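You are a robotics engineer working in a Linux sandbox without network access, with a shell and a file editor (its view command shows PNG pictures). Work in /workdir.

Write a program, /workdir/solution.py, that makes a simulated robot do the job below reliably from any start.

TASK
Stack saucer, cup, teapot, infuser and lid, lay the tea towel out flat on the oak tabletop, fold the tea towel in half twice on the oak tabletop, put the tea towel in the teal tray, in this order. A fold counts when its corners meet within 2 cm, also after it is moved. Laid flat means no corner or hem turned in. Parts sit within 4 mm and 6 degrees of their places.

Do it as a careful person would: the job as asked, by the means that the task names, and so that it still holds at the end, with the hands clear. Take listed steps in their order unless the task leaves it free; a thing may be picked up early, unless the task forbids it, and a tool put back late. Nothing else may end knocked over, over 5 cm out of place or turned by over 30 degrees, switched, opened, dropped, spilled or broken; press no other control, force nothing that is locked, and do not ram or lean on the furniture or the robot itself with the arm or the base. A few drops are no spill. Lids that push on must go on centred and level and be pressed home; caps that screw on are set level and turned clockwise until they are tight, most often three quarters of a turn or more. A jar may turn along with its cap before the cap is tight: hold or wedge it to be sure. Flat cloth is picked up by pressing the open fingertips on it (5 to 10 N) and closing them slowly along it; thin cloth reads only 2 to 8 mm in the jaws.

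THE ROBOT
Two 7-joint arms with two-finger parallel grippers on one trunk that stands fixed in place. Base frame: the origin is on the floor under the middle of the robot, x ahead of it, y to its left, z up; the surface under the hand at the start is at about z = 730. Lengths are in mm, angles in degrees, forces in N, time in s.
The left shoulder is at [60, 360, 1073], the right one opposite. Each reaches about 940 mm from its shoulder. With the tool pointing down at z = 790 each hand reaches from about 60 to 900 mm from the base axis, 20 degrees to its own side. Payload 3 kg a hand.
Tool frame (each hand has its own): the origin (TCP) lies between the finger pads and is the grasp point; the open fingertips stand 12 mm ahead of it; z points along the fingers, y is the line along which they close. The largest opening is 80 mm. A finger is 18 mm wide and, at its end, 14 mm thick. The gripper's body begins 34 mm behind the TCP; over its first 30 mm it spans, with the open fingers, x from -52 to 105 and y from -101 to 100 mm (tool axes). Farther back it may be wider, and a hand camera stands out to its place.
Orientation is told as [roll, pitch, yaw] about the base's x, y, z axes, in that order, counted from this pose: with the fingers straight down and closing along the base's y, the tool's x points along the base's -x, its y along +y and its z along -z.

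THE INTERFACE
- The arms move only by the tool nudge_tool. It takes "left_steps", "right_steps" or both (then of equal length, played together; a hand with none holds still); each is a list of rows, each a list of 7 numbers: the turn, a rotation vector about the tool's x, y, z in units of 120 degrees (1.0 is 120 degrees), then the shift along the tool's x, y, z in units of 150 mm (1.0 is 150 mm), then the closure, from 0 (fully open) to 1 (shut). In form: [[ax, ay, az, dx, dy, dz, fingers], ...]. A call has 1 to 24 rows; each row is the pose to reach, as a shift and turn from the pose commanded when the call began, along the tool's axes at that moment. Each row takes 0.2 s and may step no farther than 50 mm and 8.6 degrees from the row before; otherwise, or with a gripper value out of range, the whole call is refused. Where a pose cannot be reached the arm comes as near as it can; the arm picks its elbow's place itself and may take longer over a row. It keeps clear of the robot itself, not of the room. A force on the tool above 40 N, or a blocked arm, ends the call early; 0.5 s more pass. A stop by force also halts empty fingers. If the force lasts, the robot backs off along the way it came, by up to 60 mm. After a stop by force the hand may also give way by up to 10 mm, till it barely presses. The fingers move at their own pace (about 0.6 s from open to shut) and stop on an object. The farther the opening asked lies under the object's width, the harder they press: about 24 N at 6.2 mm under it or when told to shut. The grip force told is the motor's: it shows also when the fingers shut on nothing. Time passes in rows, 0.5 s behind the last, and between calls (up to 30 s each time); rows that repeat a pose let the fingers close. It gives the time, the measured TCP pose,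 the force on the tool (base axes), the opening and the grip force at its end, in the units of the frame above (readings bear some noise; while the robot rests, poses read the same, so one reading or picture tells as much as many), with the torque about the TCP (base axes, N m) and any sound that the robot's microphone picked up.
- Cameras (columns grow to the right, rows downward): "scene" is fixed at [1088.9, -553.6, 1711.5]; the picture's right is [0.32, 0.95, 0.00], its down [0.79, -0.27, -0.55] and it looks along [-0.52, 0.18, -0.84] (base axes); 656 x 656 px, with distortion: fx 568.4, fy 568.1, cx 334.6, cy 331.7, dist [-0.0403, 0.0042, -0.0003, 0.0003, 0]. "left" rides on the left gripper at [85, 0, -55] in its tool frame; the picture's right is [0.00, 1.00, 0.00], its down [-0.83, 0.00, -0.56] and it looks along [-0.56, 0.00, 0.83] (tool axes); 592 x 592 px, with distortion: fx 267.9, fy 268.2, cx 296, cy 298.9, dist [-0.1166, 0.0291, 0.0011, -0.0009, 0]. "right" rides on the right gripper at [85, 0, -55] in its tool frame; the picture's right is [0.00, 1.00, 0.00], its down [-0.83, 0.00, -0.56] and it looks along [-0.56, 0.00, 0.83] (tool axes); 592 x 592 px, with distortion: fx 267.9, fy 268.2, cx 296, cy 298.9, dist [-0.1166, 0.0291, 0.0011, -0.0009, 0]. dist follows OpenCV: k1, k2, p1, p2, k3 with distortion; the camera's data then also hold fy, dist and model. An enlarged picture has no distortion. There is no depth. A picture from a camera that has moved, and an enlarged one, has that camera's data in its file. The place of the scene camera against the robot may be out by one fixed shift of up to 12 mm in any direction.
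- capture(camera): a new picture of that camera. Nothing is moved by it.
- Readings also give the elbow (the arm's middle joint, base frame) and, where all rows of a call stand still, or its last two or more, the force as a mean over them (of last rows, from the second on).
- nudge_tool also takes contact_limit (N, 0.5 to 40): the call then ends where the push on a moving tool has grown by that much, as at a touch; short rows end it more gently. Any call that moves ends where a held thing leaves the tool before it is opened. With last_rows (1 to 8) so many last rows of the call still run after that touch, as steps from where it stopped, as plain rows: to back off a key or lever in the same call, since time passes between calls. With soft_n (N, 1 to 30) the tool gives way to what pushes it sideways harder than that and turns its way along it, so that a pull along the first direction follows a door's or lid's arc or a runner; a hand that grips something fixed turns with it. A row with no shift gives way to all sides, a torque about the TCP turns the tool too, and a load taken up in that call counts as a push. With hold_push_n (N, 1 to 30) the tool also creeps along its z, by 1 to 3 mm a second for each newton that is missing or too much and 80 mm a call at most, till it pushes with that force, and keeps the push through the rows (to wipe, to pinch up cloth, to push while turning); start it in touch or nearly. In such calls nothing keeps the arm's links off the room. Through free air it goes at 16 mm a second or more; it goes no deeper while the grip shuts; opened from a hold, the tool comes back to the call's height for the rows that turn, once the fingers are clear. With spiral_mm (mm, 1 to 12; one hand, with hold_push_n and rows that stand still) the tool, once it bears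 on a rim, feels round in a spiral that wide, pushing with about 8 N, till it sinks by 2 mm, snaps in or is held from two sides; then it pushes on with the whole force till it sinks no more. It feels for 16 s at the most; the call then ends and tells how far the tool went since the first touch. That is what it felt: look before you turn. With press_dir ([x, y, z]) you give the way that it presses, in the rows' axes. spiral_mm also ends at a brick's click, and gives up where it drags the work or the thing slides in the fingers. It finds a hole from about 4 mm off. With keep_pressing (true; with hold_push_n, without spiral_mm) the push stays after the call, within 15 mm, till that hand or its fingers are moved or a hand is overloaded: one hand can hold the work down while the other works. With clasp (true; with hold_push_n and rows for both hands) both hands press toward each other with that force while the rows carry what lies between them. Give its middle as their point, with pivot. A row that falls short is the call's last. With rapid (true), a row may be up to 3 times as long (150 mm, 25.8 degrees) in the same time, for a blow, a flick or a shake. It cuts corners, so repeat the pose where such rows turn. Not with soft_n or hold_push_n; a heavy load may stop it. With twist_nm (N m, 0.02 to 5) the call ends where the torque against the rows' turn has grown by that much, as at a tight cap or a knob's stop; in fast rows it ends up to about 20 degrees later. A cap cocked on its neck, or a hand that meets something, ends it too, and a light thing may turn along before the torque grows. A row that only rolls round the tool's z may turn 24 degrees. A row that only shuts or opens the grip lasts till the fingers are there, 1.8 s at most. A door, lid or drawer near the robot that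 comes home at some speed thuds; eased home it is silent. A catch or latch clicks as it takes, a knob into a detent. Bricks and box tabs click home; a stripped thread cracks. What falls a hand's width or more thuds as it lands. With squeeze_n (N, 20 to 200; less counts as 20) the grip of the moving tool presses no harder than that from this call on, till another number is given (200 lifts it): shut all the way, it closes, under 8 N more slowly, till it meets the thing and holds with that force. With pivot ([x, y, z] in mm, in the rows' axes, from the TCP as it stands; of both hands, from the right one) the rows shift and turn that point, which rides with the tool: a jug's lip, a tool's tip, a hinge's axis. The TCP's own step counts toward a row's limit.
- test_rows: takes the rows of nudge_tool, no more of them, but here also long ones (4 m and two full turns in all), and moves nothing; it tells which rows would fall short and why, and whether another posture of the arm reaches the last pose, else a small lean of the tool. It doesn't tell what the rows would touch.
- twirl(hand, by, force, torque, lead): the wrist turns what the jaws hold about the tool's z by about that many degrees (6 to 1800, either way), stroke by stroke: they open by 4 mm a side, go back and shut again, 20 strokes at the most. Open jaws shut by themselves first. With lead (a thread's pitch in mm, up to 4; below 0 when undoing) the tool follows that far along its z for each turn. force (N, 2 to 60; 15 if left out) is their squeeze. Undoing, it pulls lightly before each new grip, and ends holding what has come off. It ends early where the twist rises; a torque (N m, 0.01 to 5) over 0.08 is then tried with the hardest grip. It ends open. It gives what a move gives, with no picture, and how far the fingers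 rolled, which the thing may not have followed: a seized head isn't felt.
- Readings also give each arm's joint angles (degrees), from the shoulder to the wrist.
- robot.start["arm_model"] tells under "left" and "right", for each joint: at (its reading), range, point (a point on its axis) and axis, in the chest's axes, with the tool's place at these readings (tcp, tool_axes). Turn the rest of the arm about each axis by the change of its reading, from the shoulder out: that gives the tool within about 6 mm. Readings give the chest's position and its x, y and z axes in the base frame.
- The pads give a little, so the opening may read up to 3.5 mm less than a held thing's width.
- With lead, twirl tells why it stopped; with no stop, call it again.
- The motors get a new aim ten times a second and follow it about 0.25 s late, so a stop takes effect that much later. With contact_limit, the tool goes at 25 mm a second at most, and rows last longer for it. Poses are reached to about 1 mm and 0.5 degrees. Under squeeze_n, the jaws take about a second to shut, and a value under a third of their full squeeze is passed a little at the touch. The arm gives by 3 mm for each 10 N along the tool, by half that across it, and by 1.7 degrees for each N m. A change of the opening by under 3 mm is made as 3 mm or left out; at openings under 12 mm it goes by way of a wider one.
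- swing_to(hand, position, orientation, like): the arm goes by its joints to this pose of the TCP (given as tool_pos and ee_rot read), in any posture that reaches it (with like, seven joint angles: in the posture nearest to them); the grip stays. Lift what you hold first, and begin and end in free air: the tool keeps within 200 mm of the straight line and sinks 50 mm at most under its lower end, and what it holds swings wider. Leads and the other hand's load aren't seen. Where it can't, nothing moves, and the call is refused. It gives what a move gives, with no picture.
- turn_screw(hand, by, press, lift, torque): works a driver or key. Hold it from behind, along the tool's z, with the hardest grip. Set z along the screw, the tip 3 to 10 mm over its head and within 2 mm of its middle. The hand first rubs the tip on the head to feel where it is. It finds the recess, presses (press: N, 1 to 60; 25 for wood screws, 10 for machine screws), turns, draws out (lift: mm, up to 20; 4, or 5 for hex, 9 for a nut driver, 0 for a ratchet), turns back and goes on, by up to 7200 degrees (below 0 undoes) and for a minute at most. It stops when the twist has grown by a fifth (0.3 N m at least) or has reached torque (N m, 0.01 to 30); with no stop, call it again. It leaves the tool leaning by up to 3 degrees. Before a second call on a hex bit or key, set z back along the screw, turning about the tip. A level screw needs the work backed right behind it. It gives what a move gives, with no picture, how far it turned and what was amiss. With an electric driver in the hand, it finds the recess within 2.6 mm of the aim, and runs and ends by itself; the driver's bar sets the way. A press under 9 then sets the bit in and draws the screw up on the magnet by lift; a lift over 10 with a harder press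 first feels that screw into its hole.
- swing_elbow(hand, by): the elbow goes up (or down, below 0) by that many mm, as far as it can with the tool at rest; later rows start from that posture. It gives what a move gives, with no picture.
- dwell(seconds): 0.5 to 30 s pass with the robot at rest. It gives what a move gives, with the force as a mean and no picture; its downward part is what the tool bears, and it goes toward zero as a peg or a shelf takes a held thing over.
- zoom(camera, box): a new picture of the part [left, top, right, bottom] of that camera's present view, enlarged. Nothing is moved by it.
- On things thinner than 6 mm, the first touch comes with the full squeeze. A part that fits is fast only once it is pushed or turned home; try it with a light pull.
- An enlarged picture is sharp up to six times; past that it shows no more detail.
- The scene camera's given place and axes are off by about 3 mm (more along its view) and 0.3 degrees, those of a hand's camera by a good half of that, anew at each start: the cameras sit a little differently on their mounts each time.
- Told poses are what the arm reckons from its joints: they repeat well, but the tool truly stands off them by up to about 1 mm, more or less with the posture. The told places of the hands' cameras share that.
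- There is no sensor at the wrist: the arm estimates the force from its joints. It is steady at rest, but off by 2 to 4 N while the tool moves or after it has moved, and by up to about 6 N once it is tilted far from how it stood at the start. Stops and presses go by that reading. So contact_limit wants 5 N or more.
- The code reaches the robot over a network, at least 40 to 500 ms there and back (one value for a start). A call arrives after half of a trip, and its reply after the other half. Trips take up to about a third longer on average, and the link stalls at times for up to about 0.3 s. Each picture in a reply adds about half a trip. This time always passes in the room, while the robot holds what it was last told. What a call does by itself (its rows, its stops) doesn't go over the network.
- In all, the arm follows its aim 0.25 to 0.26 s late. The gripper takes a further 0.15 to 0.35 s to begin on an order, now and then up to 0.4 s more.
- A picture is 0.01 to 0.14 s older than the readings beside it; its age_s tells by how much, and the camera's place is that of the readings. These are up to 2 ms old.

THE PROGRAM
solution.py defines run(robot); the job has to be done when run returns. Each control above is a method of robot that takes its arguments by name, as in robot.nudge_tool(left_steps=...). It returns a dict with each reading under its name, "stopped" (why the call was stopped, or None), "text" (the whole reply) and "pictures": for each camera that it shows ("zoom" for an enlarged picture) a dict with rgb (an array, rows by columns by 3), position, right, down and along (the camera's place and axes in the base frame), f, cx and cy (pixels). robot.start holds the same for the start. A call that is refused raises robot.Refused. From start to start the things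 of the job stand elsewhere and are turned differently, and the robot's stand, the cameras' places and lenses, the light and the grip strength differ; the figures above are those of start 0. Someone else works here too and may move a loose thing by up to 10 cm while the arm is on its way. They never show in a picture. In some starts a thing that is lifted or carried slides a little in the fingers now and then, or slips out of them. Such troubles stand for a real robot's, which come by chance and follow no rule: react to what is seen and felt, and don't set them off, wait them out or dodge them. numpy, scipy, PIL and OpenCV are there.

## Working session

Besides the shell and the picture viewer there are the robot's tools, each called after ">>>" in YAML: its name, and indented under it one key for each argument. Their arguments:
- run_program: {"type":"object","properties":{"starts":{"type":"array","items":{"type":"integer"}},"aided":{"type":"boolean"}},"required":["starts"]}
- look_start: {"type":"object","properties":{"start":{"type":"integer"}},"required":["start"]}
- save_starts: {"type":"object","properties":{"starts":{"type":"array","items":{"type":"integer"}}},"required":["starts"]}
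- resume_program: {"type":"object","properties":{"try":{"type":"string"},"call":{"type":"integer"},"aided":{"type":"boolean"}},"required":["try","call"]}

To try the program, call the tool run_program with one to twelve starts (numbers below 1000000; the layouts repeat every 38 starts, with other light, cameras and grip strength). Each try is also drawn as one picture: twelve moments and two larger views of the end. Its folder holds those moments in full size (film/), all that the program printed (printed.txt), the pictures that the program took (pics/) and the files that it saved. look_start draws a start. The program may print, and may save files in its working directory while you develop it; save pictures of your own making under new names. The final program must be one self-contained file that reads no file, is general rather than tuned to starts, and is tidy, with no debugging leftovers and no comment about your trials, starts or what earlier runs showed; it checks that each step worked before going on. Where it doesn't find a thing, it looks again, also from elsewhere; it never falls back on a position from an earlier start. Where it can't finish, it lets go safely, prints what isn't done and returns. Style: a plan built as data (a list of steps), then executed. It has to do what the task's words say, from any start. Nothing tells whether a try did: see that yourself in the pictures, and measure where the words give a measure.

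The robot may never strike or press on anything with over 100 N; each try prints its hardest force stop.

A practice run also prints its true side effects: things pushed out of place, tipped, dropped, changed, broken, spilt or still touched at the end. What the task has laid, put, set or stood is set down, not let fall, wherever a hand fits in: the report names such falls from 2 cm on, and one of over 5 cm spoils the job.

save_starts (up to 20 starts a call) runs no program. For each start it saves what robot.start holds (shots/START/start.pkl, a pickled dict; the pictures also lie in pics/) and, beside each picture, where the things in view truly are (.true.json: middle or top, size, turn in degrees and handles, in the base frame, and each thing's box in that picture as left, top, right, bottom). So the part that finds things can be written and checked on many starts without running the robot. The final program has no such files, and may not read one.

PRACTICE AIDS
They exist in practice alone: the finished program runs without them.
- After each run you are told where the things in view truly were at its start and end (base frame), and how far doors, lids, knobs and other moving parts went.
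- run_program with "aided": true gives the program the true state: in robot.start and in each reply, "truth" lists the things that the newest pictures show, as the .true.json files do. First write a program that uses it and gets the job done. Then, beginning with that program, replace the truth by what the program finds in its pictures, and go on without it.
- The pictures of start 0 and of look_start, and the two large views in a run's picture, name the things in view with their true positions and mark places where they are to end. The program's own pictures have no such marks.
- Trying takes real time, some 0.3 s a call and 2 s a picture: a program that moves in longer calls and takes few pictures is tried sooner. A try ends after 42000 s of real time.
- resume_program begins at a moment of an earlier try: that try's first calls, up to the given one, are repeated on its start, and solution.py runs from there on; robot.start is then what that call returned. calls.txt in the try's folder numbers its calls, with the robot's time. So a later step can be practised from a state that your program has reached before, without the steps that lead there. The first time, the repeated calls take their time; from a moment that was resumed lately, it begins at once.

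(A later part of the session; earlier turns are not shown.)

```bash
cd /workdir; cat dev/core.py
```

```text
import time
from dataclasses import dataclass
from itertools import product

import cv2
import numpy as np
from scipy import ndimage, optimize
from scipy.spatial.transform import Rotation

HANDS = ("left", "right")
TABLE_Z = 730.0
UP = np.array([0.0, 0.0, 1.0])
TOOL_DOWN = np.diag([-1.0, 1.0, -1.0])
SHOULDER = {"left": np.array([60.0, 360.0, 1073.0]), "right": np.array([60.0, -360.0, 1073.0])}
CAMERA_AT = np.array([85.0, 0.0, -55.0])
CAMERA_AXES = np.array([[0.0, 1.0, 0.0], [-0.8281, 0.0, -0.5606], [-0.5606, 0.0, 0.8281]])
TIP = 12.0
OPEN = 80.0
HAND_BODY = np.array([(x, y, z) for x in (-35, 35) for y in (-101, -50, 0, 50, 101) for z in (-34, -100)]
                     + [(x, y, z) for x in (-52, 70, 105) for y in (-22, 22) for z in (-34, -85)]
                     + [(55 * np.cos(a), 55 * np.sin(a), z) for a in np.arange(8) * np.pi / 4 for z in (-140, -210)])
BALLS = np.array([50.0, 50.0, 42.0, 55.0, 62.0, 65.0, 60.0, 60.0, 65.0, 70.0, 85.0])
LEANS = np.array(sorted(np.arange(-35.0, 66.0, 2.5), key=abs))
IMPOSSIBLE = 1e4


# ---------------------------------------------------------------- geometry

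def norm(v):
    return np.linalg.norm(v, axis=-1)


def unit(v):
    v = np.asarray(v, float)
    return v / np.maximum(norm(v), 1e-9)[..., None]


def wrap(angle, period=360.0):
    return (angle + period / 2) % period - period / 2


def heading(v):
    return np.degrees(np.arctan2(v[..., 1], v[..., 0]))


def bearing(angle):
    angle = np.radians(angle)
    return np.stack([np.cos(angle), np.sin(angle), 0.0 * angle], -1)


def lacking(value, wanted, scale=10.0):
    """A cost that grows as a value falls short of what is wanted."""
    return (np.maximum(wanted - value, 0.0) / scale) ** 2


def ramp(x, low, high):
    return np.clip((x - low) / (high - low), 0.0, 1.0)


def at_height(p, z):
    return np.asarray(p, float) * [1.0, 1.0, 0.0] + UP * z


def turn(axis, angle):
    x, y, z = unit(axis)
    cross = np.array([[0.0, -z, y], [z, 0.0, -x], [-y, x, 0.0]])
    return np.eye(3) + np.sin(np.radians(angle)) * cross + (1 - np.cos(np.radians(angle))) * cross @ cross


def tipped(axis):
    """The shortest turn that takes the vertical to this axis."""
    return turn((-axis[1], axis[0], 0.0), np.degrees(np.arccos(np.clip(axis[2], -1, 1))))


def angle_between(a, b):
    return float(np.degrees(Rotation.from_matrix(a.T @ b).magnitude()))


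def tool_axes(yaw, lean=0.0, toward=None):
    """Fingers down at this yaw, then leant so that they point toward the given heading."""
    toward = yaw if toward is None else toward
    return turn(bearing(toward - 90), lean) @ turn(UP, yaw) @ TOOL_DOWN


def yaw_of(axes):
    """The yaw that tool_axes was given for these axes."""
    return heading(tipped(-axes[:, 2]).T @ axes[:, 1]) - 90.0


def other(hand):
    return "left" if hand == "right" else "right"


def azimuth(hand, p):
    return heading(p - SHOULDER[hand])


def wrist_roll(hand, p, yaw):
    """How far the last joint stands from the middle of its range at this yaw (it ends at 164)."""
    return wrap(yaw - azimuth(hand, p) - (45.0 if hand == "right" else -45.0))


def wrist_centre(hand, p, pointing):
    """Where the arm's wrist is when the fingers point this way at p."""
    outward = bearing(azimuth(hand, p))
    side = unit(UP * np.sum(outward * pointing, -1, keepdims=True) - outward * pointing[..., 2:])
    return p - 207.0 * pointing - 88.0 * side


def spare_reach(hand, p, pointing=-UP):
    """How far the arm is from being fully stretched or fully bent."""
    distance = norm(wrist_centre(hand, p, pointing) - SHOULDER[hand])
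    return np.minimum(distance - 228.0, 712.0 - distance)


def strain(hand, p, axes):
    """A cost that grows as a pose nears the limits of the arm and is huge beyond them."""
    spare = (spare_reach(hand, p, axes[:, 2]) / 40.0, (160.0 - abs(wrist_roll(hand, p, yaw_of(axes)))) / 30.0)
    return sum(30.0 * lacking(x, 1.0, 1.0) + (x < 0) * IMPOSSIBLE for x in spare)


def lean_for_reach(hand, p):
    """The least lean of the tool along the arm with which it reaches p, and whether there is one."""
    offset, sin, cos = (p - SHOULDER[hand])[..., None, :], np.sin(np.radians(LEANS)), np.cos(np.radians(LEANS))
    distance = np.hypot(norm(offset[..., :2]) - 207.0 * sin - 88.0 * cos, offset[..., 2] + 207.0 * cos - 88.0 * sin)
    spare = np.minimum(np.minimum(distance - 228.0, 712.0 - distance), 10.0)
    return LEANS[np.argmax(spare, -1)], spare.max(-1) > 5.0


def leant_for_reach(hand, p, yaw):
    return tool_axes(yaw, lean_for_reach(hand, p)[0], azimuth(hand, p))


def arm_balls(hand, p, pointing, yaw):
    """The middles of balls, with the radii BALLS, that cover the arm from the gripper to the shoulder."""
    shoulder, wrist = SHOULDER[hand], wrist_centre(hand, p, pointing)
    outward, distance = unit(wrist - shoulder), np.clip(norm(wrist - shoulder), 100.0, 718.0)[..., None]
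    along = (326.0 ** 2 - 393.0 ** 2 + distance ** 2) / (2 * distance)
    elbow = shoulder + outward * along + unit(UP - outward * outward[..., 2:]) * np.sqrt(326.0 ** 2 - along ** 2)
    across = unit(np.cross(bearing(yaw), pointing))
    body, camera = p - 66.0 * pointing, np.cross(across, pointing)
    return np.stack(np.broadcast_arrays(body - 62.0 * across, body + 62.0 * across, body + 70.0 * camera,
                                        p - 130.0 * pointing, p - 207.0 * pointing, *np.linspace(wrist, elbow, 4),
                                        (elbow + shoulder) / 2, shoulder), -2)


def posed_balls(hand, p, axes):
    return arm_balls(hand, p, axes[:, 2], yaw_of(axes))


def arm_gap(first, second):
    """How far the balls of two arms stay apart; a single point stands for a shoulder."""
    radii = BALLS[:, None] + BALLS[-second.shape[-2]:]
    return (norm(first[..., :, None, :] - second[..., None, :, :]) - radii).min((-1, -2))


def crowding(first, second):
    """A cost that grows as the two arms near each other."""
    gap = arm_gap(first, second)
    return lacking(gap, 110.0, 12.0) + (gap < 12.0) * IMPOSSIBLE


def hand_points(p, axes, gap):
    """Points on the outside of the fingers, the gripper, its camera and the wrist."""
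    fingers = [(x, side * (gap / 2 + y), z) for x in (-9, 9) for side in (-1, 1)
               for y, z in ((0, TIP), (14, TIP), (22, -15))]
    return p + np.vstack([fingers, HAND_BODY]) @ axes.T


# ---------------------------------------------------------------- cameras

class View:
    """A picture with its camera model. A hand's camera is given the opening of its fingers.

    tones holds redness, yellowness and brightness, all logarithmic so that shade changes only the last.
    """

    def __init__(self, picture, gap=None):
        self.rgb = np.asarray(picture["rgb"])
        self.origin = np.asarray(picture["position"], float)
        self.axes = np.array([picture["right"], picture["down"], picture["along"]], float)
        self.focal = np.array([picture["f"], picture.get("fy") or picture["f"]], float)
        self.centre = np.array([picture["cx"], picture["cy"]], float)
        dist = picture.get("dist")
        self.dist = np.zeros(5) if dist is None else np.asarray(dist, float)
        self.gap = gap
        r, g, b = np.moveaxis(np.log(cv2.GaussianBlur(self.rgb.astype(np.float32), (0, 0), 0.7) + 4.0), -1, 0)
        self.tones = np.stack([r - g, g - b, (r + g + b) / 3], -1)

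    def distort(self, xy):
        k1, k2, p1, p2, k3 = self.dist
        x, y = xy[..., 0], xy[..., 1]
        r2 = np.minimum(x * x + y * y, 6.0)
        k = 1 + r2 * (k1 + r2 * (k2 + r2 * k3))
        return np.stack([x * k + 2 * p1 * x * y + p2 * (r2 + 2 * x * x),
                         y * k + p1 * (r2 + 2 * y * y) + 2 * p2 * x * y], -1)

    def slopes(self, points):
        local = (np.asarray(points, float) - self.origin) @ self.axes.T
        return local[..., :2] / np.maximum(local[..., 2:], 1e-3)

    def project(self, points):
        return self.distort(self.slopes(points)) * self.focal + self.centre

    def sample(self, image, points):
        """The image's values at these points, and which of them lie in the picture clear of the hand."""
        xy = self.slopes(points)
        pixels = self.distort(xy) * self.focal + self.centre
        seen = np.all((pixels >= 1) & (pixels <= np.array(self.rgb.shape[1::-1]) - 2), -1)
        if self.gap is not None:
            across, down = np.abs(xy[..., 0]), xy[..., 1]
            beside = across * (100.0 - 45.0 * np.clip(down - 0.3, 0, 1)) - self.gap / 2
            seen &= (down < 0.2) | ((down < 0.72) & ((beside < -3.0) | (beside > 22.0 + 45.0 * (down - 0.2))))
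        flat = np.clip(pixels, -9, 9999).reshape(-1, 2).astype(np.float32)
        padded = np.resize(flat, (len(flat) // 1024 + 1, 1024, 2))
        values = cv2.remap(image, padded, None, cv2.INTER_LINEAR, borderMode=cv2.BORDER_REPLICATE)
        return values.reshape(-1, *image.shape[2:])[:len(flat)].reshape(seen.shape + image.shape[2:]), seen


# ---------------------------------------------------------------- motion

class Rig:
    """The robot, driven by absolute poses in the base frame."""

    def __init__(self, robot):
        self.robot = robot
        self.reading = robot.start
        self.aim = {hand: self.pose(hand) for hand in HANDS}
        self.gap = {hand: self.width(hand) if self.width(hand) > 10 else 0.0 for hand in HANDS}
        self.cast = {}

    def call(self, control, **arguments):
        reply = getattr(self.robot, control)(**arguments)
        if "left_tool_pos" in reply:
            self.reading = reply
        return reply

    def pose(self, hand):
        rotation = Rotation.from_euler("xyz", self.reading[hand + "_ee_rot"], degrees=True)
        return np.array(self.reading[hand + "_tool_pos"], float), rotation.as_matrix() @ TOOL_DOWN

    def width(self, hand):
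        return float(self.reading[hand + "_width"])

    def force(self, hand):
        return np.array(self.reading.get(hand + "_mean force", self.reading[hand + "_wrist_force"]), float)

    def view(self, camera, picture):
        view = View(picture, self.width(camera) if camera in HANDS else None)
        view.tones -= self.cast.get(camera, 0.0)
        return view

    def capture(self, camera):
        return self.view(camera, self.call("capture", camera=camera)["pictures"][camera])

    def zoom(self, hand, point, radius):
        """An enlarged picture of the hand's camera that shows so many mm round a point."""
        p, axes = self.pose(hand)
        lens = View(self.robot.start["pictures"][hand])
        local = CAMERA_AXES @ (axes.T @ (point - p) - CAMERA_AT)
        half = float(np.clip(lens.focal[0] * radius * norm(local) / local[2] ** 2, 50, 290))
        middle = np.clip(lens.distort(local[:2] / local[2]) * lens.focal + lens.centre, half, lens.rgb.shape[0] - half)
        box = [int(x) for x in (*(middle - half), *(middle + half))]
        return self.view(hand, self.call("zoom", camera=hand, box=box)["pictures"]["zoom"])

    def samples(self, legs, step, swing):
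        """Cuts legs ({hand: (position, axes, gap)}, None = as before) into rows that the arms may take."""
        hands = [hand for hand in HANDS if any(hand in leg for leg in legs)]
        now = {hand: (*self.aim[hand], self.gap[hand]) for hand in hands}
        rows = []
        for leg in legs:
            goal = {}
            for hand in hands:
                wanted = tuple(leg.get(hand, ())) + (None,) * 3
                goal[hand] = tuple(old if new is None else new for old, new in zip(now[hand], wanted))
            count = leg.get("rows", 1)
            for hand in hands:
                count = max(count, norm(goal[hand][0] - now[hand][0]) / step,
                            angle_between(now[hand][1], goal[hand][1]) / swing)
            count = int(np.ceil(count - 0.01))
            for share in np.arange(1, count + 1) / max(count, 1):
                row = {}
                for hand in hands:
                    (p, axes, gap), (q, goal_axes, goal_gap) = now[hand], goal[hand]
                    spin = Rotation.from_matrix(axes.T @ goal_axes).as_rotvec()
                    row[hand] = (p + (q - p) * share, axes @ Rotation.from_rotvec(spin * share).as_matrix(),
                                 gap + (goal_gap - gap) * share)
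                rows.append(row)
            now = goal
        return rows

    def steps(self, hand, rows):
        origin, base = self.aim[hand]
        return [[float(v) for v in (*np.degrees(Rotation.from_matrix(base.T @ axes).as_rotvec()) / 120.0,
                                    *base.T @ (p - origin) / 150.0, np.clip(round(1 - gap / OPEN, 6), 0, 1))]
                for p, axes, gap in (row[hand] for row in rows)]

    def play(self, legs, step=48.0, swing=8.4, **options):
        """Runs the legs. Tells whether the hands got to their end."""
        rows = self.samples(legs, step, swing)
        while rows:
            part, rows = rows[:21], rows[21:]
            reply = self.call("nudge_tool", **{hand + "_steps": self.steps(hand, part) for hand in part[0]}, **options)
            arrived = not reply["stopped"]
            for hand, (p, axes, gap) in part[-1].items():
                true_p, true_axes = self.pose(hand)
                near = norm(true_p - p) < 15.0 and angle_between(true_axes, axes) < 4.0
                exact = near and not reply["stopped"] and "hold_push_n" not in options
                self.aim[hand] = (p, axes) if exact else (true_p, true_axes)
                self.gap[hand] = gap
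                arrived = arrived and near
            if not arrived:
                return False
        return True

    def can(self, legs):
        """Whether the arms would get through these legs without coming near each other."""
        gaps = [arm_gap(*(posed_balls(hand, *row.get(hand, self.aim[hand])[:2]) for hand in HANDS))
                for row in [{}] + self.samples(legs, 60.0, 30.0)]
        if min(gaps) < min(5.0, gaps[0] - 3.0):
            return False
        rows = self.samples(legs, np.inf, np.inf)[:24]
        reply = self.call("test_rows", **{hand + "_steps": self.steps(hand, rows) for hand in rows[0]})
        return not any("would fall short" in key for key in reply)

    def settle(self, *hands):
        """Lets the hands come to rest and counts further steps from where they truly are."""
        self.play([{hand: () for hand in hands}])
        for hand in hands:
            self.aim[hand] = self.pose(hand)

    def route(self, hand, start, goal, gap=None, parts=4):
        """Poses from start to goal that keep off the shoulder and turn the wrist the way its joint allows."""
        ends = [(norm(p[:2] - SHOULDER[hand][:2]), azimuth(hand, p), p[2], wrist_roll(hand, p, yaw_of(axes)),
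                 *axes[:, 2]) for p, axes in (start, goal)]
        poses = []
        for radius, angle, z, roll, *pointing in np.linspace(*np.array(ends), parts + 1)[1:-1]:
            p = at_height(SHOULDER[hand] + bearing(angle) * radius, z)
            yaw = roll - wrist_roll(hand, p, 0.0)
            axes = tipped(-unit(pointing)) @ tool_axes(yaw)
            poses.append((p, axes if spare_reach(hand, p, axes[:, 2]) > 4.0 else leant_for_reach(hand, p, yaw), gap))
        return poses + [(*goal, gap)]

    def move(self, hand, *poses, **options):
        return self.play([{hand: pose} for pose in poses], **options)
```

```bash
cd /workdir; cat dev/job.py dev/cloth.py
```

```text
# ---------------------------------------------------------------- the workplace

RANKS = np.array([0, 1, 2, 3, 5, 7, 10, 15, 22, 32, 50, 80, 120, 200])


class Failed(Exception):
    """A step did not come out as it should."""


class Job:
    """The robot together with what it has found out about the table."""

    def __init__(self, robot):
        self.rig = Rig(robot)
        self.table = self.tray = self.tea_tray = self.towel = self.outline = None
        self.placings, self.homes, self.under = {}, {}, {}

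    def posts(self, skip=()):
        """What stands on the table, as upright cylinders: x, y, radius, top."""
        posts = [(0.0, 0.0, 0.0, 0.0)]
        for part, placing in self.placings.items():
            if part not in skip:
                posts.append((*placing.foot[:2], part.radius, placing.foot[2] + part.height))
                posts += [(*(placing.foot + bearing(placing.handle) * r)[:2], 8.0, placing.foot[2] + h + 6.0)
                          for r, h in part.limbs]
        for frame, half, height in ((self.tray, TRAY_HALF, TRAY_RIM), (self.tea_tray, TEA_TRAY_HALF, TEA_TRAY_RIM)):
            if frame:
                rim = frame.grid(*half, half[0] / 8)
                posts += [(*p[:2], 6.0, TABLE_Z + height) for p in (*rim[0], *rim[-1], *rim[:, 0], *rim[:, -1])]
        return np.array(posts)

    def clearance(self, p, axes, gap, posts):
        """How far the hand stays from the posts, from the table and from whatever lies beyond its far edge."""
        points = hand_points(p, axes, gap)
        beside = norm(points[:, None, :2] - posts[:, :2]) - posts[:, 2]
        room = min(np.maximum(beside, points[:, None, 2] - posts[:, 3]).min(),
                   points[-len(HAND_BODY):, 2].min() - TABLE_Z)
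        return min(room, TABLE_HALF[0] + 20.0 - self.table.local(points)[:, 0].max()) if self.table else room

    def pose_cost(self, hand, p, axes, gap, posts):
        """The arm's strain in a pose plus a cost for coming near anything, the other shoulder included."""
        cost = strain(hand, p, axes)
        if cost < IMPOSSIBLE:
            room = self.clearance(p, axes, gap, posts)
            cost += 10.0 * lacking(room, 25.0) + (room < 4.0) * IMPOSSIBLE
            cost += crowding(posed_balls(hand, p, axes), SHOULDER[other(hand)][None])
        return cost

    def turn_cost(self, hand, p, axes):
        """A small cost for the turn of the wrist that the way to a pose takes."""
        here, now = self.rig.aim[hand]
        return abs(wrist_roll(hand, p, yaw_of(axes)) - wrist_roll(hand, here, yaw_of(now))) / 30.0

    def way(self, hand, p, axes, gap):
        """The poses of the lowest way to a pose that passes over everything."""
        here, now = self.rig.aim[hand]
        posts = self.posts()
        for floor in np.arange(TABLE_Z + 60.0, TABLE_Z + 330.0, 40.0):
            start, goal = ((at_height(q, max(q[2], floor)), r) for q, r in ((here, now), (p, axes)))
            poses = self.rig.route(hand, start, goal, gap, 8)
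            if all(self.clearance(q, r, OPEN, posts) > 25.0 for q, r, _ in poses):
                break
        return [start, *self.rig.route(hand, start, goal, gap), (p, axes)]

    def legs_to(self, goals):
        """The legs that take empty hands to poses, given as {hand: (position, axes, gap)}."""
        ways = {hand: self.way(hand, *goal) for hand, goal in goals.items()}
        return [dict(zip(ways, poses), rows=0) for poses in zip(*ways.values())] + [{hand: () for hand in goals}]

    def go(self, goals):
        if not self.rig.play(self.legs_to(goals)):
            raise Failed("the way of the " + " and the ".join(goals) + " hand was barred")

    def go_to_best(self, options):
        """Takes a hand to the cheapest option (cost, hand, position, axes) that a dry run finds a way to."""
        options = sorted((option for option in options if option[0] < IMPOSSIBLE), key=lambda option: option[0])
        for rank in RANKS[RANKS < len(options)]:
            _, hand, p, axes = options[rank]
            self.park(other(hand))
            if self.rig.can(self.legs_to({hand: (p, axes, OPEN)})):
                self.go({hand: (p, axes, OPEN)})
                return hand
        raise Failed("no hand gets to where it could look from")

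    def park(self, *hands):
        """Takes hands out of the way."""
        goals = {}
        for hand in hands:
            angle = 50.0 if hand == "left" else -50.0
            p = at_height(SHOULDER[hand] + bearing(angle) * 350.0, 1090.0)
            if norm(self.rig.aim[hand][0] - p) > 20.0:
                goals[hand] = (p, tool_axes(angle), OPEN)
        if goals:
            self.go(goals)

    def look(self, target, distance):
        """A picture of a point from above, by the hand that gets there best."""
        posts, options = self.posts(), []
        for hand, yaw, lean in product(HANDS, np.arange(0.0, 360.0, 20.0), (-17.0, -8.0, 0.0, 10.0, 20.0, 30.0)):
            axes = tool_axes(yaw, lean)
            p = target - axes @ (unit((-0.3, 0.0, 1.0)) * distance + CAMERA_AT)
            cost = self.pose_cost(hand, p, axes, OPEN, posts) + self.turn_cost(hand, p, axes) + (lean + 17.0) / 2
            options.append((cost + norm(p - self.rig.aim[hand][0]) / 60.0, hand, p, axes))
        return self.capture(self.go_to_best(options))

    def hover(self, target, distance, hands=HANDS, last=None):
        """Takes a hand over a point, so that its wrist can turn half round there, to about the yaw last."""
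        posts, options = self.posts(), []
        for hand, yaw, lean in product(hands, np.arange(0.0, 360.0, 15.0), (0.0, -12.0, 12.0, -24.0, 24.0)):
            pair = [tool_axes(yaw + half_turn, lean, azimuth(hand, target)) for half_turn in (180.0, 0.0)]
            p = target - pair[0][:, 2] * distance
            cost = sum(self.pose_cost(hand, p, axes, OPEN, posts) for axes in pair) + abs(lean)
            cost += self.turn_cost(hand, p, pair[0]) + (0.0 if last is None else abs(wrap(yaw - last)) / 10.0)
            options.append((cost + norm(p - self.rig.aim[hand][0]) / 60.0, hand, p, pair[0]))
        return self.go_to_best(options)

    def turn_half_round(self, hand):
        """Two looks half a turn apart cancel how the camera sits on its mount."""
        p, axes = self.rig.aim[hand]
        roll = np.copysign(90.0, wrist_roll(hand, p, yaw_of(axes)))
        self.rig.move(hand, (p, axes @ turn(UP, roll)), (p, axes @ turn(UP, 2 * roll)), (), swing=20.0)

    def capture(self, camera):
        """A picture in white light; a camera's first one of the tabletop tells its colour cast."""
        view = self.rig.capture(camera)
        if self.table and camera not in self.rig.cast:
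            cast = colour_cast(view, self.table)
            if cast is not None:
                self.rig.cast[camera] = cast
                view.tones -= cast
        return view


def survey(job):
    """Finds the table, the trays and the tea things."""
    rig = job.rig
    views = [rig.view(camera, picture) for camera, picture in rig.robot.start["pictures"].items()]
    job.table = job.table or find_table(views)
    if job.table is None:
        job.park(*HANDS)
        views += [rig.capture("scene")] + [job.look(np.array([520.0, y, TABLE_Z]), 420.0) for y in (-250.0, 250.0)]
        job.table = find_table(views)
    if job.table is None:
        raise Failed("the table was not found")
    views = [job.look(job.table.at(-60.0, v), 400.0) for v in (-220.0, 240.0)]
    job.table = find_table(views + [rig.view("scene", rig.robot.start["pictures"]["scene"])]) or job.table
    for u, v in ((40.0, 280.0), (-60.0, 0.0), (-150.0, 300.0), (60.0, -240.0)):
        views.append(job.look(job.table.at(u, v), 370.0))
        job.tray = find_tray(views, job.table, tealness, TRAY_HALF, TRAY_RIM)
        job.tea_tray = find_tray(views, job.table, brownness, TEA_TRAY_HALF, TEA_TRAY_RIM)
        job.placings = search_parts(views, PARTS, job.table)
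        if job.tray and job.tea_tray and len(job.placings) == len(PARTS):
            break
    else:
        raise Failed("a tray or one of the tea things was not found")
    for part in (CUP, TEAPOT):
        job.placings[part].handle = handle_heading(views, part, job.placings[part])
    job.towel = job.table.at(-60.0, 0.0)


# ---------------------------------------------------------------- seeing the towel

TOWEL = np.array([392.0, 270.0])


def yellowness(view):
    red, yellow, _ = np.moveaxis(view.tones, -1, 0)
    return (ramp(yellow - red, 0.28, 0.62) * ramp(red, -0.2, -0.05)).astype(np.float32)


@dataclass
class Tip:
    """A pointed place of the outline, with ways to pinch it: a cost, the middle and the tool's yaw."""
    point: np.ndarray
    angle: float
    pinches: list


class Outline:
    """The towel as it shows from above: its area, its middle, and points 2 mm apart round its rim."""
    CELL = 1.5

    def __init__(self, views, table):
        points = table.grid(TABLE_HALF[0] + 45.0, TABLE_HALF[1], self.CELL, 2.0)[:-int(45.0 / self.CELL)]
        cover, count = pooled(views, [yellowness(view) for view in views], points)
        labels, number = ndimage.label(ndimage.binary_opening(ndimage.gaussian_filter(cover, 0.7) > 0.5))
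        sizes = np.bincount(labels.ravel(), minlength=2)[1:] * self.CELL ** 2
        if sizes.max() < 1500.0:
            raise Failed("the towel was not seen")
        mask = ndimage.binary_fill_holes(labels == np.argmax(sizes) + 1)
        self.area, self.middle = mask.sum() * self.CELL ** 2, points[mask].mean(0)
        contour = max(cv2.findContours(mask.astype(np.uint8), cv2.RETR_EXTERNAL, cv2.CHAIN_APPROX_NONE)[0], key=len)
        columns, rows = contour[:, 0].T
        rim = ndimage.gaussian_filter1d(points[rows, columns], 1.0, axis=0, mode="wrap")
        length = np.cumsum(norm(rim - np.roll(rim, 1, 0)))
        chosen = np.searchsorted(length, np.arange(0.0, length[-1], 2.0))
        self.rim, self.sure = rim[chosen], ndimage.binary_erosion(count > 0, iterations=3)[rows, columns][chosen]
        if np.cross(self.rim, np.roll(self.rim, -1, 0))[:, 2].sum() < 0:
            self.rim, self.sure = self.rim[::-1], self.sure[::-1]
        self.rim += np.cross(unit(np.roll(self.rim, -2, 0) - np.roll(self.rim, 2, 0)), UP) * self.CELL / 2

    def tips(self):
        rim, count = self.rim, len(self.rim)
        ahead, behind = np.roll(rim, -18, 0) - rim, np.roll(rim, 18, 0) - rim
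        angle = (heading(behind) - heading(ahead)) % 360.0
        sharpest = (angle == ndimage.minimum_filter1d(angle, 31, mode="wrap")) & (angle < 140.0)
        tips = []
        for i in np.flatnonzero(sharpest & ndimage.minimum_filter1d(self.sure, 31, mode="wrap")):
            pinches = []
            for way in (1, -1):
                near, middle, far, across = (rim[(i + way * k) % count] for k in (4, 15, 27, -15))
                inward = np.cross(UP, unit(far - near)) * way
                pinches.append((0.0, middle + inward * min(12.0, norm(across - middle) / 2), heading(inward)))
            inward = unit(unit(ahead[i]) + unit(behind[i]))
            pinches += [(12.0, rim[i] + inward * 34.0, heading(inward) + 90.0), (18.0, rim[i] + inward * 34.0, heading(inward))]
            tips.append(Tip(rim[i], angle[i], pinches))
        return tips

    def box(self, angle):
        """The frame and the size of the rectangle that the rim follows, with u nearest to this heading."""
        centre, _, turned = cv2.minAreaRect(self.rim[:, :2].astype(np.float32))
        frame = Frame((*centre, 0.0), angle + wrap(turned - angle, 90.0))
        for _ in range(3):
            local = frame.local(self.rim)[:, :2]
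            half, sides, slopes = np.abs(local).max(0), np.zeros((2, 2)), []
            for axis, sign in product((0, 1), (-1, 1)):
                on = (local[:, axis] * sign > half[axis] / 2) & (np.abs(local[:, 1 - axis]) < 0.7 * half[1 - axis])
                along, out = local[on, 1 - axis], local[on, axis]
                if on.sum() < 10:
                    return frame, 2 * half
                sides[axis, (sign + 1) // 2] = np.median(out)
                slopes.append((np.polyfit(along, out, 1)[0] * (1 if axis else -1), half[1 - axis] ** 2))
            slope = np.average(np.array(slopes)[:, 0], weights=np.array(slopes)[:, 1])
            frame = Frame(frame.at(*sides.mean(1)), frame.angle + np.degrees(np.arctan(slope)))
        return frame, sides[:, 1] - sides[:, 0]

    def edges_across(self, frame, u, band=25.0):
        """Where the rim lies on both sides of a frame's u axis, near this place along it."""
        local = frame.local(self.rim)
        near = local[np.abs(local[:, 0] - u) < band, 1]
        if not (np.any(near < 0) and np.any(near > 0)):
            raise Failed("the towel has lost its shape")
        return np.array([np.median(near[near < 0]), np.median(near[near > 0])])

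    def dents(self, frame, size):
        """How far the rim stays from each corner of a rectangle, and its deepest dent anywhere."""
        corners = frame.at(size[0] / 2 * np.array([-1, -1, 1, 1]), size[1] / 2 * np.array([-1, 1, -1, 1]), 2.0)
        return norm(self.rim - corners[:, None]).min(1), -frame.outside(size / 2, self.rim).min()


def see_towel(job, closely=False):
    """The outline of the towel on the table. Closely takes two looks from right above it."""
    views = []
    for place in (job.towel, job.table.at(-120.0, -150.0), job.table.at(-120.0, 120.0), job.table.at(100.0, 0.0)):
        if closely and not views:
            hand = job.hover(place, 360.0)
            views.append(job.capture(hand))
            job.turn_half_round(hand)
            views.append(job.capture(hand))
        else:
            views.append(job.look(place, 430.0))
        try:
            outline = Outline(views, job.table)
        except Failed:
            continue
        job.towel = outline.middle
        note('towel', outline)
        if outline.sure.mean() > 0.97 or len(views) > 3:
            return outline
    raise Failed("the towel was not found")


# ---------------------------------------------------------------- handling cloth

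def clear_of_trays(job, points):
    return np.minimum(job.tray.outside(TRAY_HALF, points), job.tea_tray.outside(TEA_TRAY_HALF, points))


def clear_of_china(job, points, radius=0.0):
    """How far points, or level discs round them, are from the tea things with their handles."""
    room = np.inf
    for part, placing in job.placings.items():
        reach = max([part.radius] + [r for r, _ in part.limbs]) / 2 + part.radius / 2
        beside = norm((points - placing.foot)[..., :2]) - reach - radius
        room = np.minimum(room, np.maximum(beside, points[..., 2] - placing.foot[2] - part.height))
    return room


def stage_cost(job, stage):
    """The cost of hands at places, given as {hand: (positions, yaws)} for any number of candidates at once."""
    cost, arms = 0.0, []
    for hand, (p, yaw) in stage.items():
        lean, reached = lean_for_reach(hand, p)
        sin, cos = (f(np.radians(lean))[..., None] for f in (np.sin, np.cos))
        arms.append(arm_balls(hand, p, bearing(azimuth(hand, p)) * sin - UP * cos, yaw))
        cost = cost + (lean / 15.0) ** 2 + ~reached * IMPOSSIBLE
        cost = cost + lacking(160.0 - np.abs(wrist_roll(hand, p, yaw)), 25.0, 4.0)
        gripper = arms[-1][..., :6, :] - UP * 35.0
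        cost = cost + lacking(clear_of_china(job, gripper, 45.0).min(-1), 35.0, 4.0)
        cost = cost + lacking(gripper[..., 2].min(-1), TABLE_Z + 35.0, 2.0)
        cost = cost + lacking(p[..., 0], 230.0) + lacking(-job.table.local(p)[..., 0], 130.0 - TABLE_HALF[0])
    return cost + crowding(*arms, *(SHOULDER[other(hand)][None] for hand in stage if len(stage) == 1))


def candidate(index, shape, stage):
    """One candidate's stage out of a stage of many."""
    return {hand: (np.broadcast_to(p, (*shape, 3))[index], np.broadcast_to(yaw, shape)[index])
            for hand, (p, yaw) in stage.items()}


def legs_through(job, stages):
    """Legs through stages, with the tools leant for reach. Two hands turn round each other without parting."""
    now = {hand: (p, yaw_of(axes)) for hand, (p, axes) in job.rig.aim.items()}
    legs = []
    for stage in stages:
        rolls = {hand: [wrist_roll(hand, *now[hand]), wrist_roll(hand, *stage[hand])] for hand in stage}
        parts = max(max(abs(rolls[hand][1] - rolls[hand][0]) / 60.0, norm(p - now[hand][0]) / 170.0)
                    for hand, (p, _) in stage.items())
        for share in np.linspace(0.0, 1.0, int(parts) + 2)[1:]:
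            places = {hand: now[hand][0] + (p - now[hand][0]) * share for hand, (p, _) in stage.items()}
            if len(stage) == 2:
                spans = [at_height(x["left"][0] - x["right"][0], 0.0) for x in (now, stage)]
                angle = heading(spans[0]) + wrap(heading(spans[1]) - heading(spans[0])) * share
                half = bearing(angle) * np.interp(share, (0, 1), norm(spans)) / 2
                middle = (places["left"] + places["right"]) / 2
                places = {hand: at_height(middle + half * side, places[hand][2]) for hand, side in zip(HANDS, (1, -1))}
            legs.append({hand: (p, leant_for_reach(hand, p, np.interp(share, (0, 1), rolls[hand]) - wrist_roll(hand, p, 0.0)))
                         for hand, p in places.items()})
        now.update(stage)
    return legs


def choose(job, what, costs, stages_of):
    """The index of the cheapest candidate whose stages clear everything and pass a dry run."""
    order, posts = np.argsort(costs, axis=None), job.posts()
    for flat in order[RANKS[RANKS < len(order)]]:
        index = np.unravel_index(flat, costs.shape)
        if costs[index] < IMPOSSIBLE:
            legs = legs_through(job, stages_of(index))
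            room = min(job.clearance(*pose, 20.0, posts) for row in job.rig.samples(legs, 60.0, 30.0)[1:] for *pose, _ in row.values())
            note('choose', what[:22], costs[index], room, [[(hand[0], job.table.local(p).astype(int)) for hand, (p, _) in s.items()] for s in stages_of(index)[1::len(stages_of(index)) - 2]] if room > 9 else '')
            if room > 9.0 and job.rig.can(legs):
                return index
    raise Failed("no way was found to " + what)


def has_cloth(job, hand):
    return job.rig.gap[hand] == 0.0 and job.rig.width(hand) > 1.1


def convey(job, stages, step=40.0):
    """Takes the cloth through stages and checks that the hands still have it."""
    arrived = job.rig.play(legs_through(job, stages), step=step)
    note('convey', 'towel')
    if not all(has_cloth(job, hand) for stage in stages for hand in stage):
        raise Failed("the towel slipped out of the fingers")
    if not arrived:
        raise Failed("the hands did not get through with the towel")


def raised(job, hands, h):
    """The stage right above where the hands are."""
    return {hand: (at_height(job.rig.aim[hand][0], TABLE_Z + h), yaw_of(job.rig.aim[hand][1])) for hand in hands}


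def press_poses(job, hand, point, yaw, gap):
    """Costs and poses for setting both fingertips on a point, closing across this yaw or its opposite."""
    posts, options = job.posts(), []
    for half_turn, lean in product((0.0, 180.0), (0.0, 10.0, -10.0, 20.0, -20.0, 30.0, -30.0)):
        axes = tool_axes(yaw + half_turn, lean)
        p = at_height(point, TABLE_Z + 2.0 - TIP * axes[2, 2] + 9.0 * abs(axes[2, 0]))
        options.append((job.pose_cost(hand, p, axes, gap, posts) + abs(lean) + half_turn / 20.0, p, axes))
    return options


def press_pose(job, hand, point, yaw, gap):
    return min(press_poses(job, hand, point, yaw, gap), key=lambda option: option[0])


def press_pairs(job, pinches, gap):
    """Costs and poses for both hands at once, from each hand's ways to pinch: a cost, the middle and the yaw."""
    options = [[(extra + cost, p, axes) for extra, point, yaw in pinches[hand]
                for cost, p, axes in press_poses(job, hand, point, yaw, gap) if cost < IMPOSSIBLE] for hand in HANDS]
    if not all(options):
        return []
    left, right = (np.array([posed_balls(hand, *option[1:]) for option in some]) for hand, some in zip(HANDS, options))
    crowds = crowding(left[:, None], right) / 2
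    return [(a[0] + b[0] + crowd, dict(left=a[1:], right=b[1:]))
            for (a, b), crowd in zip(product(*options), crowds.ravel()) if crowd < IMPOSSIBLE / 2]


def reachable(job, options, gap):
    """The poses of the cheapest option (cost, {hand: pose}) that a dry run finds a way to."""
    options = sorted((option for option in options if option[0] < IMPOSSIBLE), key=lambda option: option[0])
    for rank in RANKS[RANKS < len(options)]:
        poses = options[rank][1]
        job.park(*(hand for hand in HANDS if hand not in poses or rank > 2))
        above = {hand: (p + UP * 60.0, axes, gap) for hand, (p, axes) in poses.items()}
        if job.rig.can(job.legs_to(above) + [poses]):
            note('reach', rank, options[rank][0], [(hand[0], job.table.local(p)[:2], yaw_of(axes) - job.table.angle, np.degrees(np.arccos(-axes[2, 2] * 0.999999))) for hand, (p, axes) in poses.items()])
            return poses
    raise Failed("the hands do not get to the towel")


def press(job, poses, gap, force, close):
    """Presses the open fingertips on the cloth at poses ({hand: (position, axes)}) and may close them along it."""
    rig = job.rig
    job.go({hand: (p + UP * 60.0, axes, gap) for hand, (p, axes) in poses.items()})
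    rig.play([{hand: (p + UP * 8.0,) for hand, (p, _) in poses.items()}], step=26.0)
    upright = all(axes[2, 2] < -0.999 for _, axes in poses.values())
    for hands in [list(poses)] if upright else [[hand] for hand in poses]:
        legs = [dict(dict.fromkeys(hands, ()), rows=5)]
        if close:
            legs += [dict(dict.fromkeys(hands, (None, None, 0.0)), rows=6), dict(dict.fromkeys(hands, ()), rows=2)]
        rig.play(legs, hold_push_n=force, press_dir=[float(x) for x in -poses[hands[0]][1][2]])


def pinch(job, poses, gap, force=7.0):
    """Pinches up the cloth at poses. Tells whether every hand has it."""
    press(job, poses, gap, force, True)
    job.rig.play([{hand: (job.rig.aim[hand][0] + UP * 8.0,) for hand in poses}])
    note('pinch', [job.rig.width(hand) for hand in poses], 'towel')
    return all(has_cloth(job, hand) for hand in poses)


def release(job, hands, gap=50.0):
    rig = job.rig
    rig.play([dict.fromkeys(hands, (None, None, gap))])
    rig.play([{hand: (rig.aim[hand][0] + UP * 90.0,) for hand in hands}], step=30.0)


def stretch(job, longest):
    """Parts the hands slowly until the cloth between them is taut. Gives how far apart they then are."""
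    rig = job.rig
    span = rig.aim["left"][0] - rig.aim["right"][0]
    outward = unit(span) * max(longest - norm(span), 6.0) / 2
    places = {hand: rig.aim[hand][0] + outward * side for hand, side in zip(HANDS, (1, -1))}
    rig.play([{hand: (p, leant_for_reach(hand, p, yaw_of(rig.aim[hand][1]))) for hand, p in places.items()}],
             step=10.0, contact_limit=6.0)
    note('stretch', norm(rig.pose("left")[0] - rig.pose("right")[0]), 'towel')
    return norm(rig.pose("left")[0] - rig.pose("right")[0])
```

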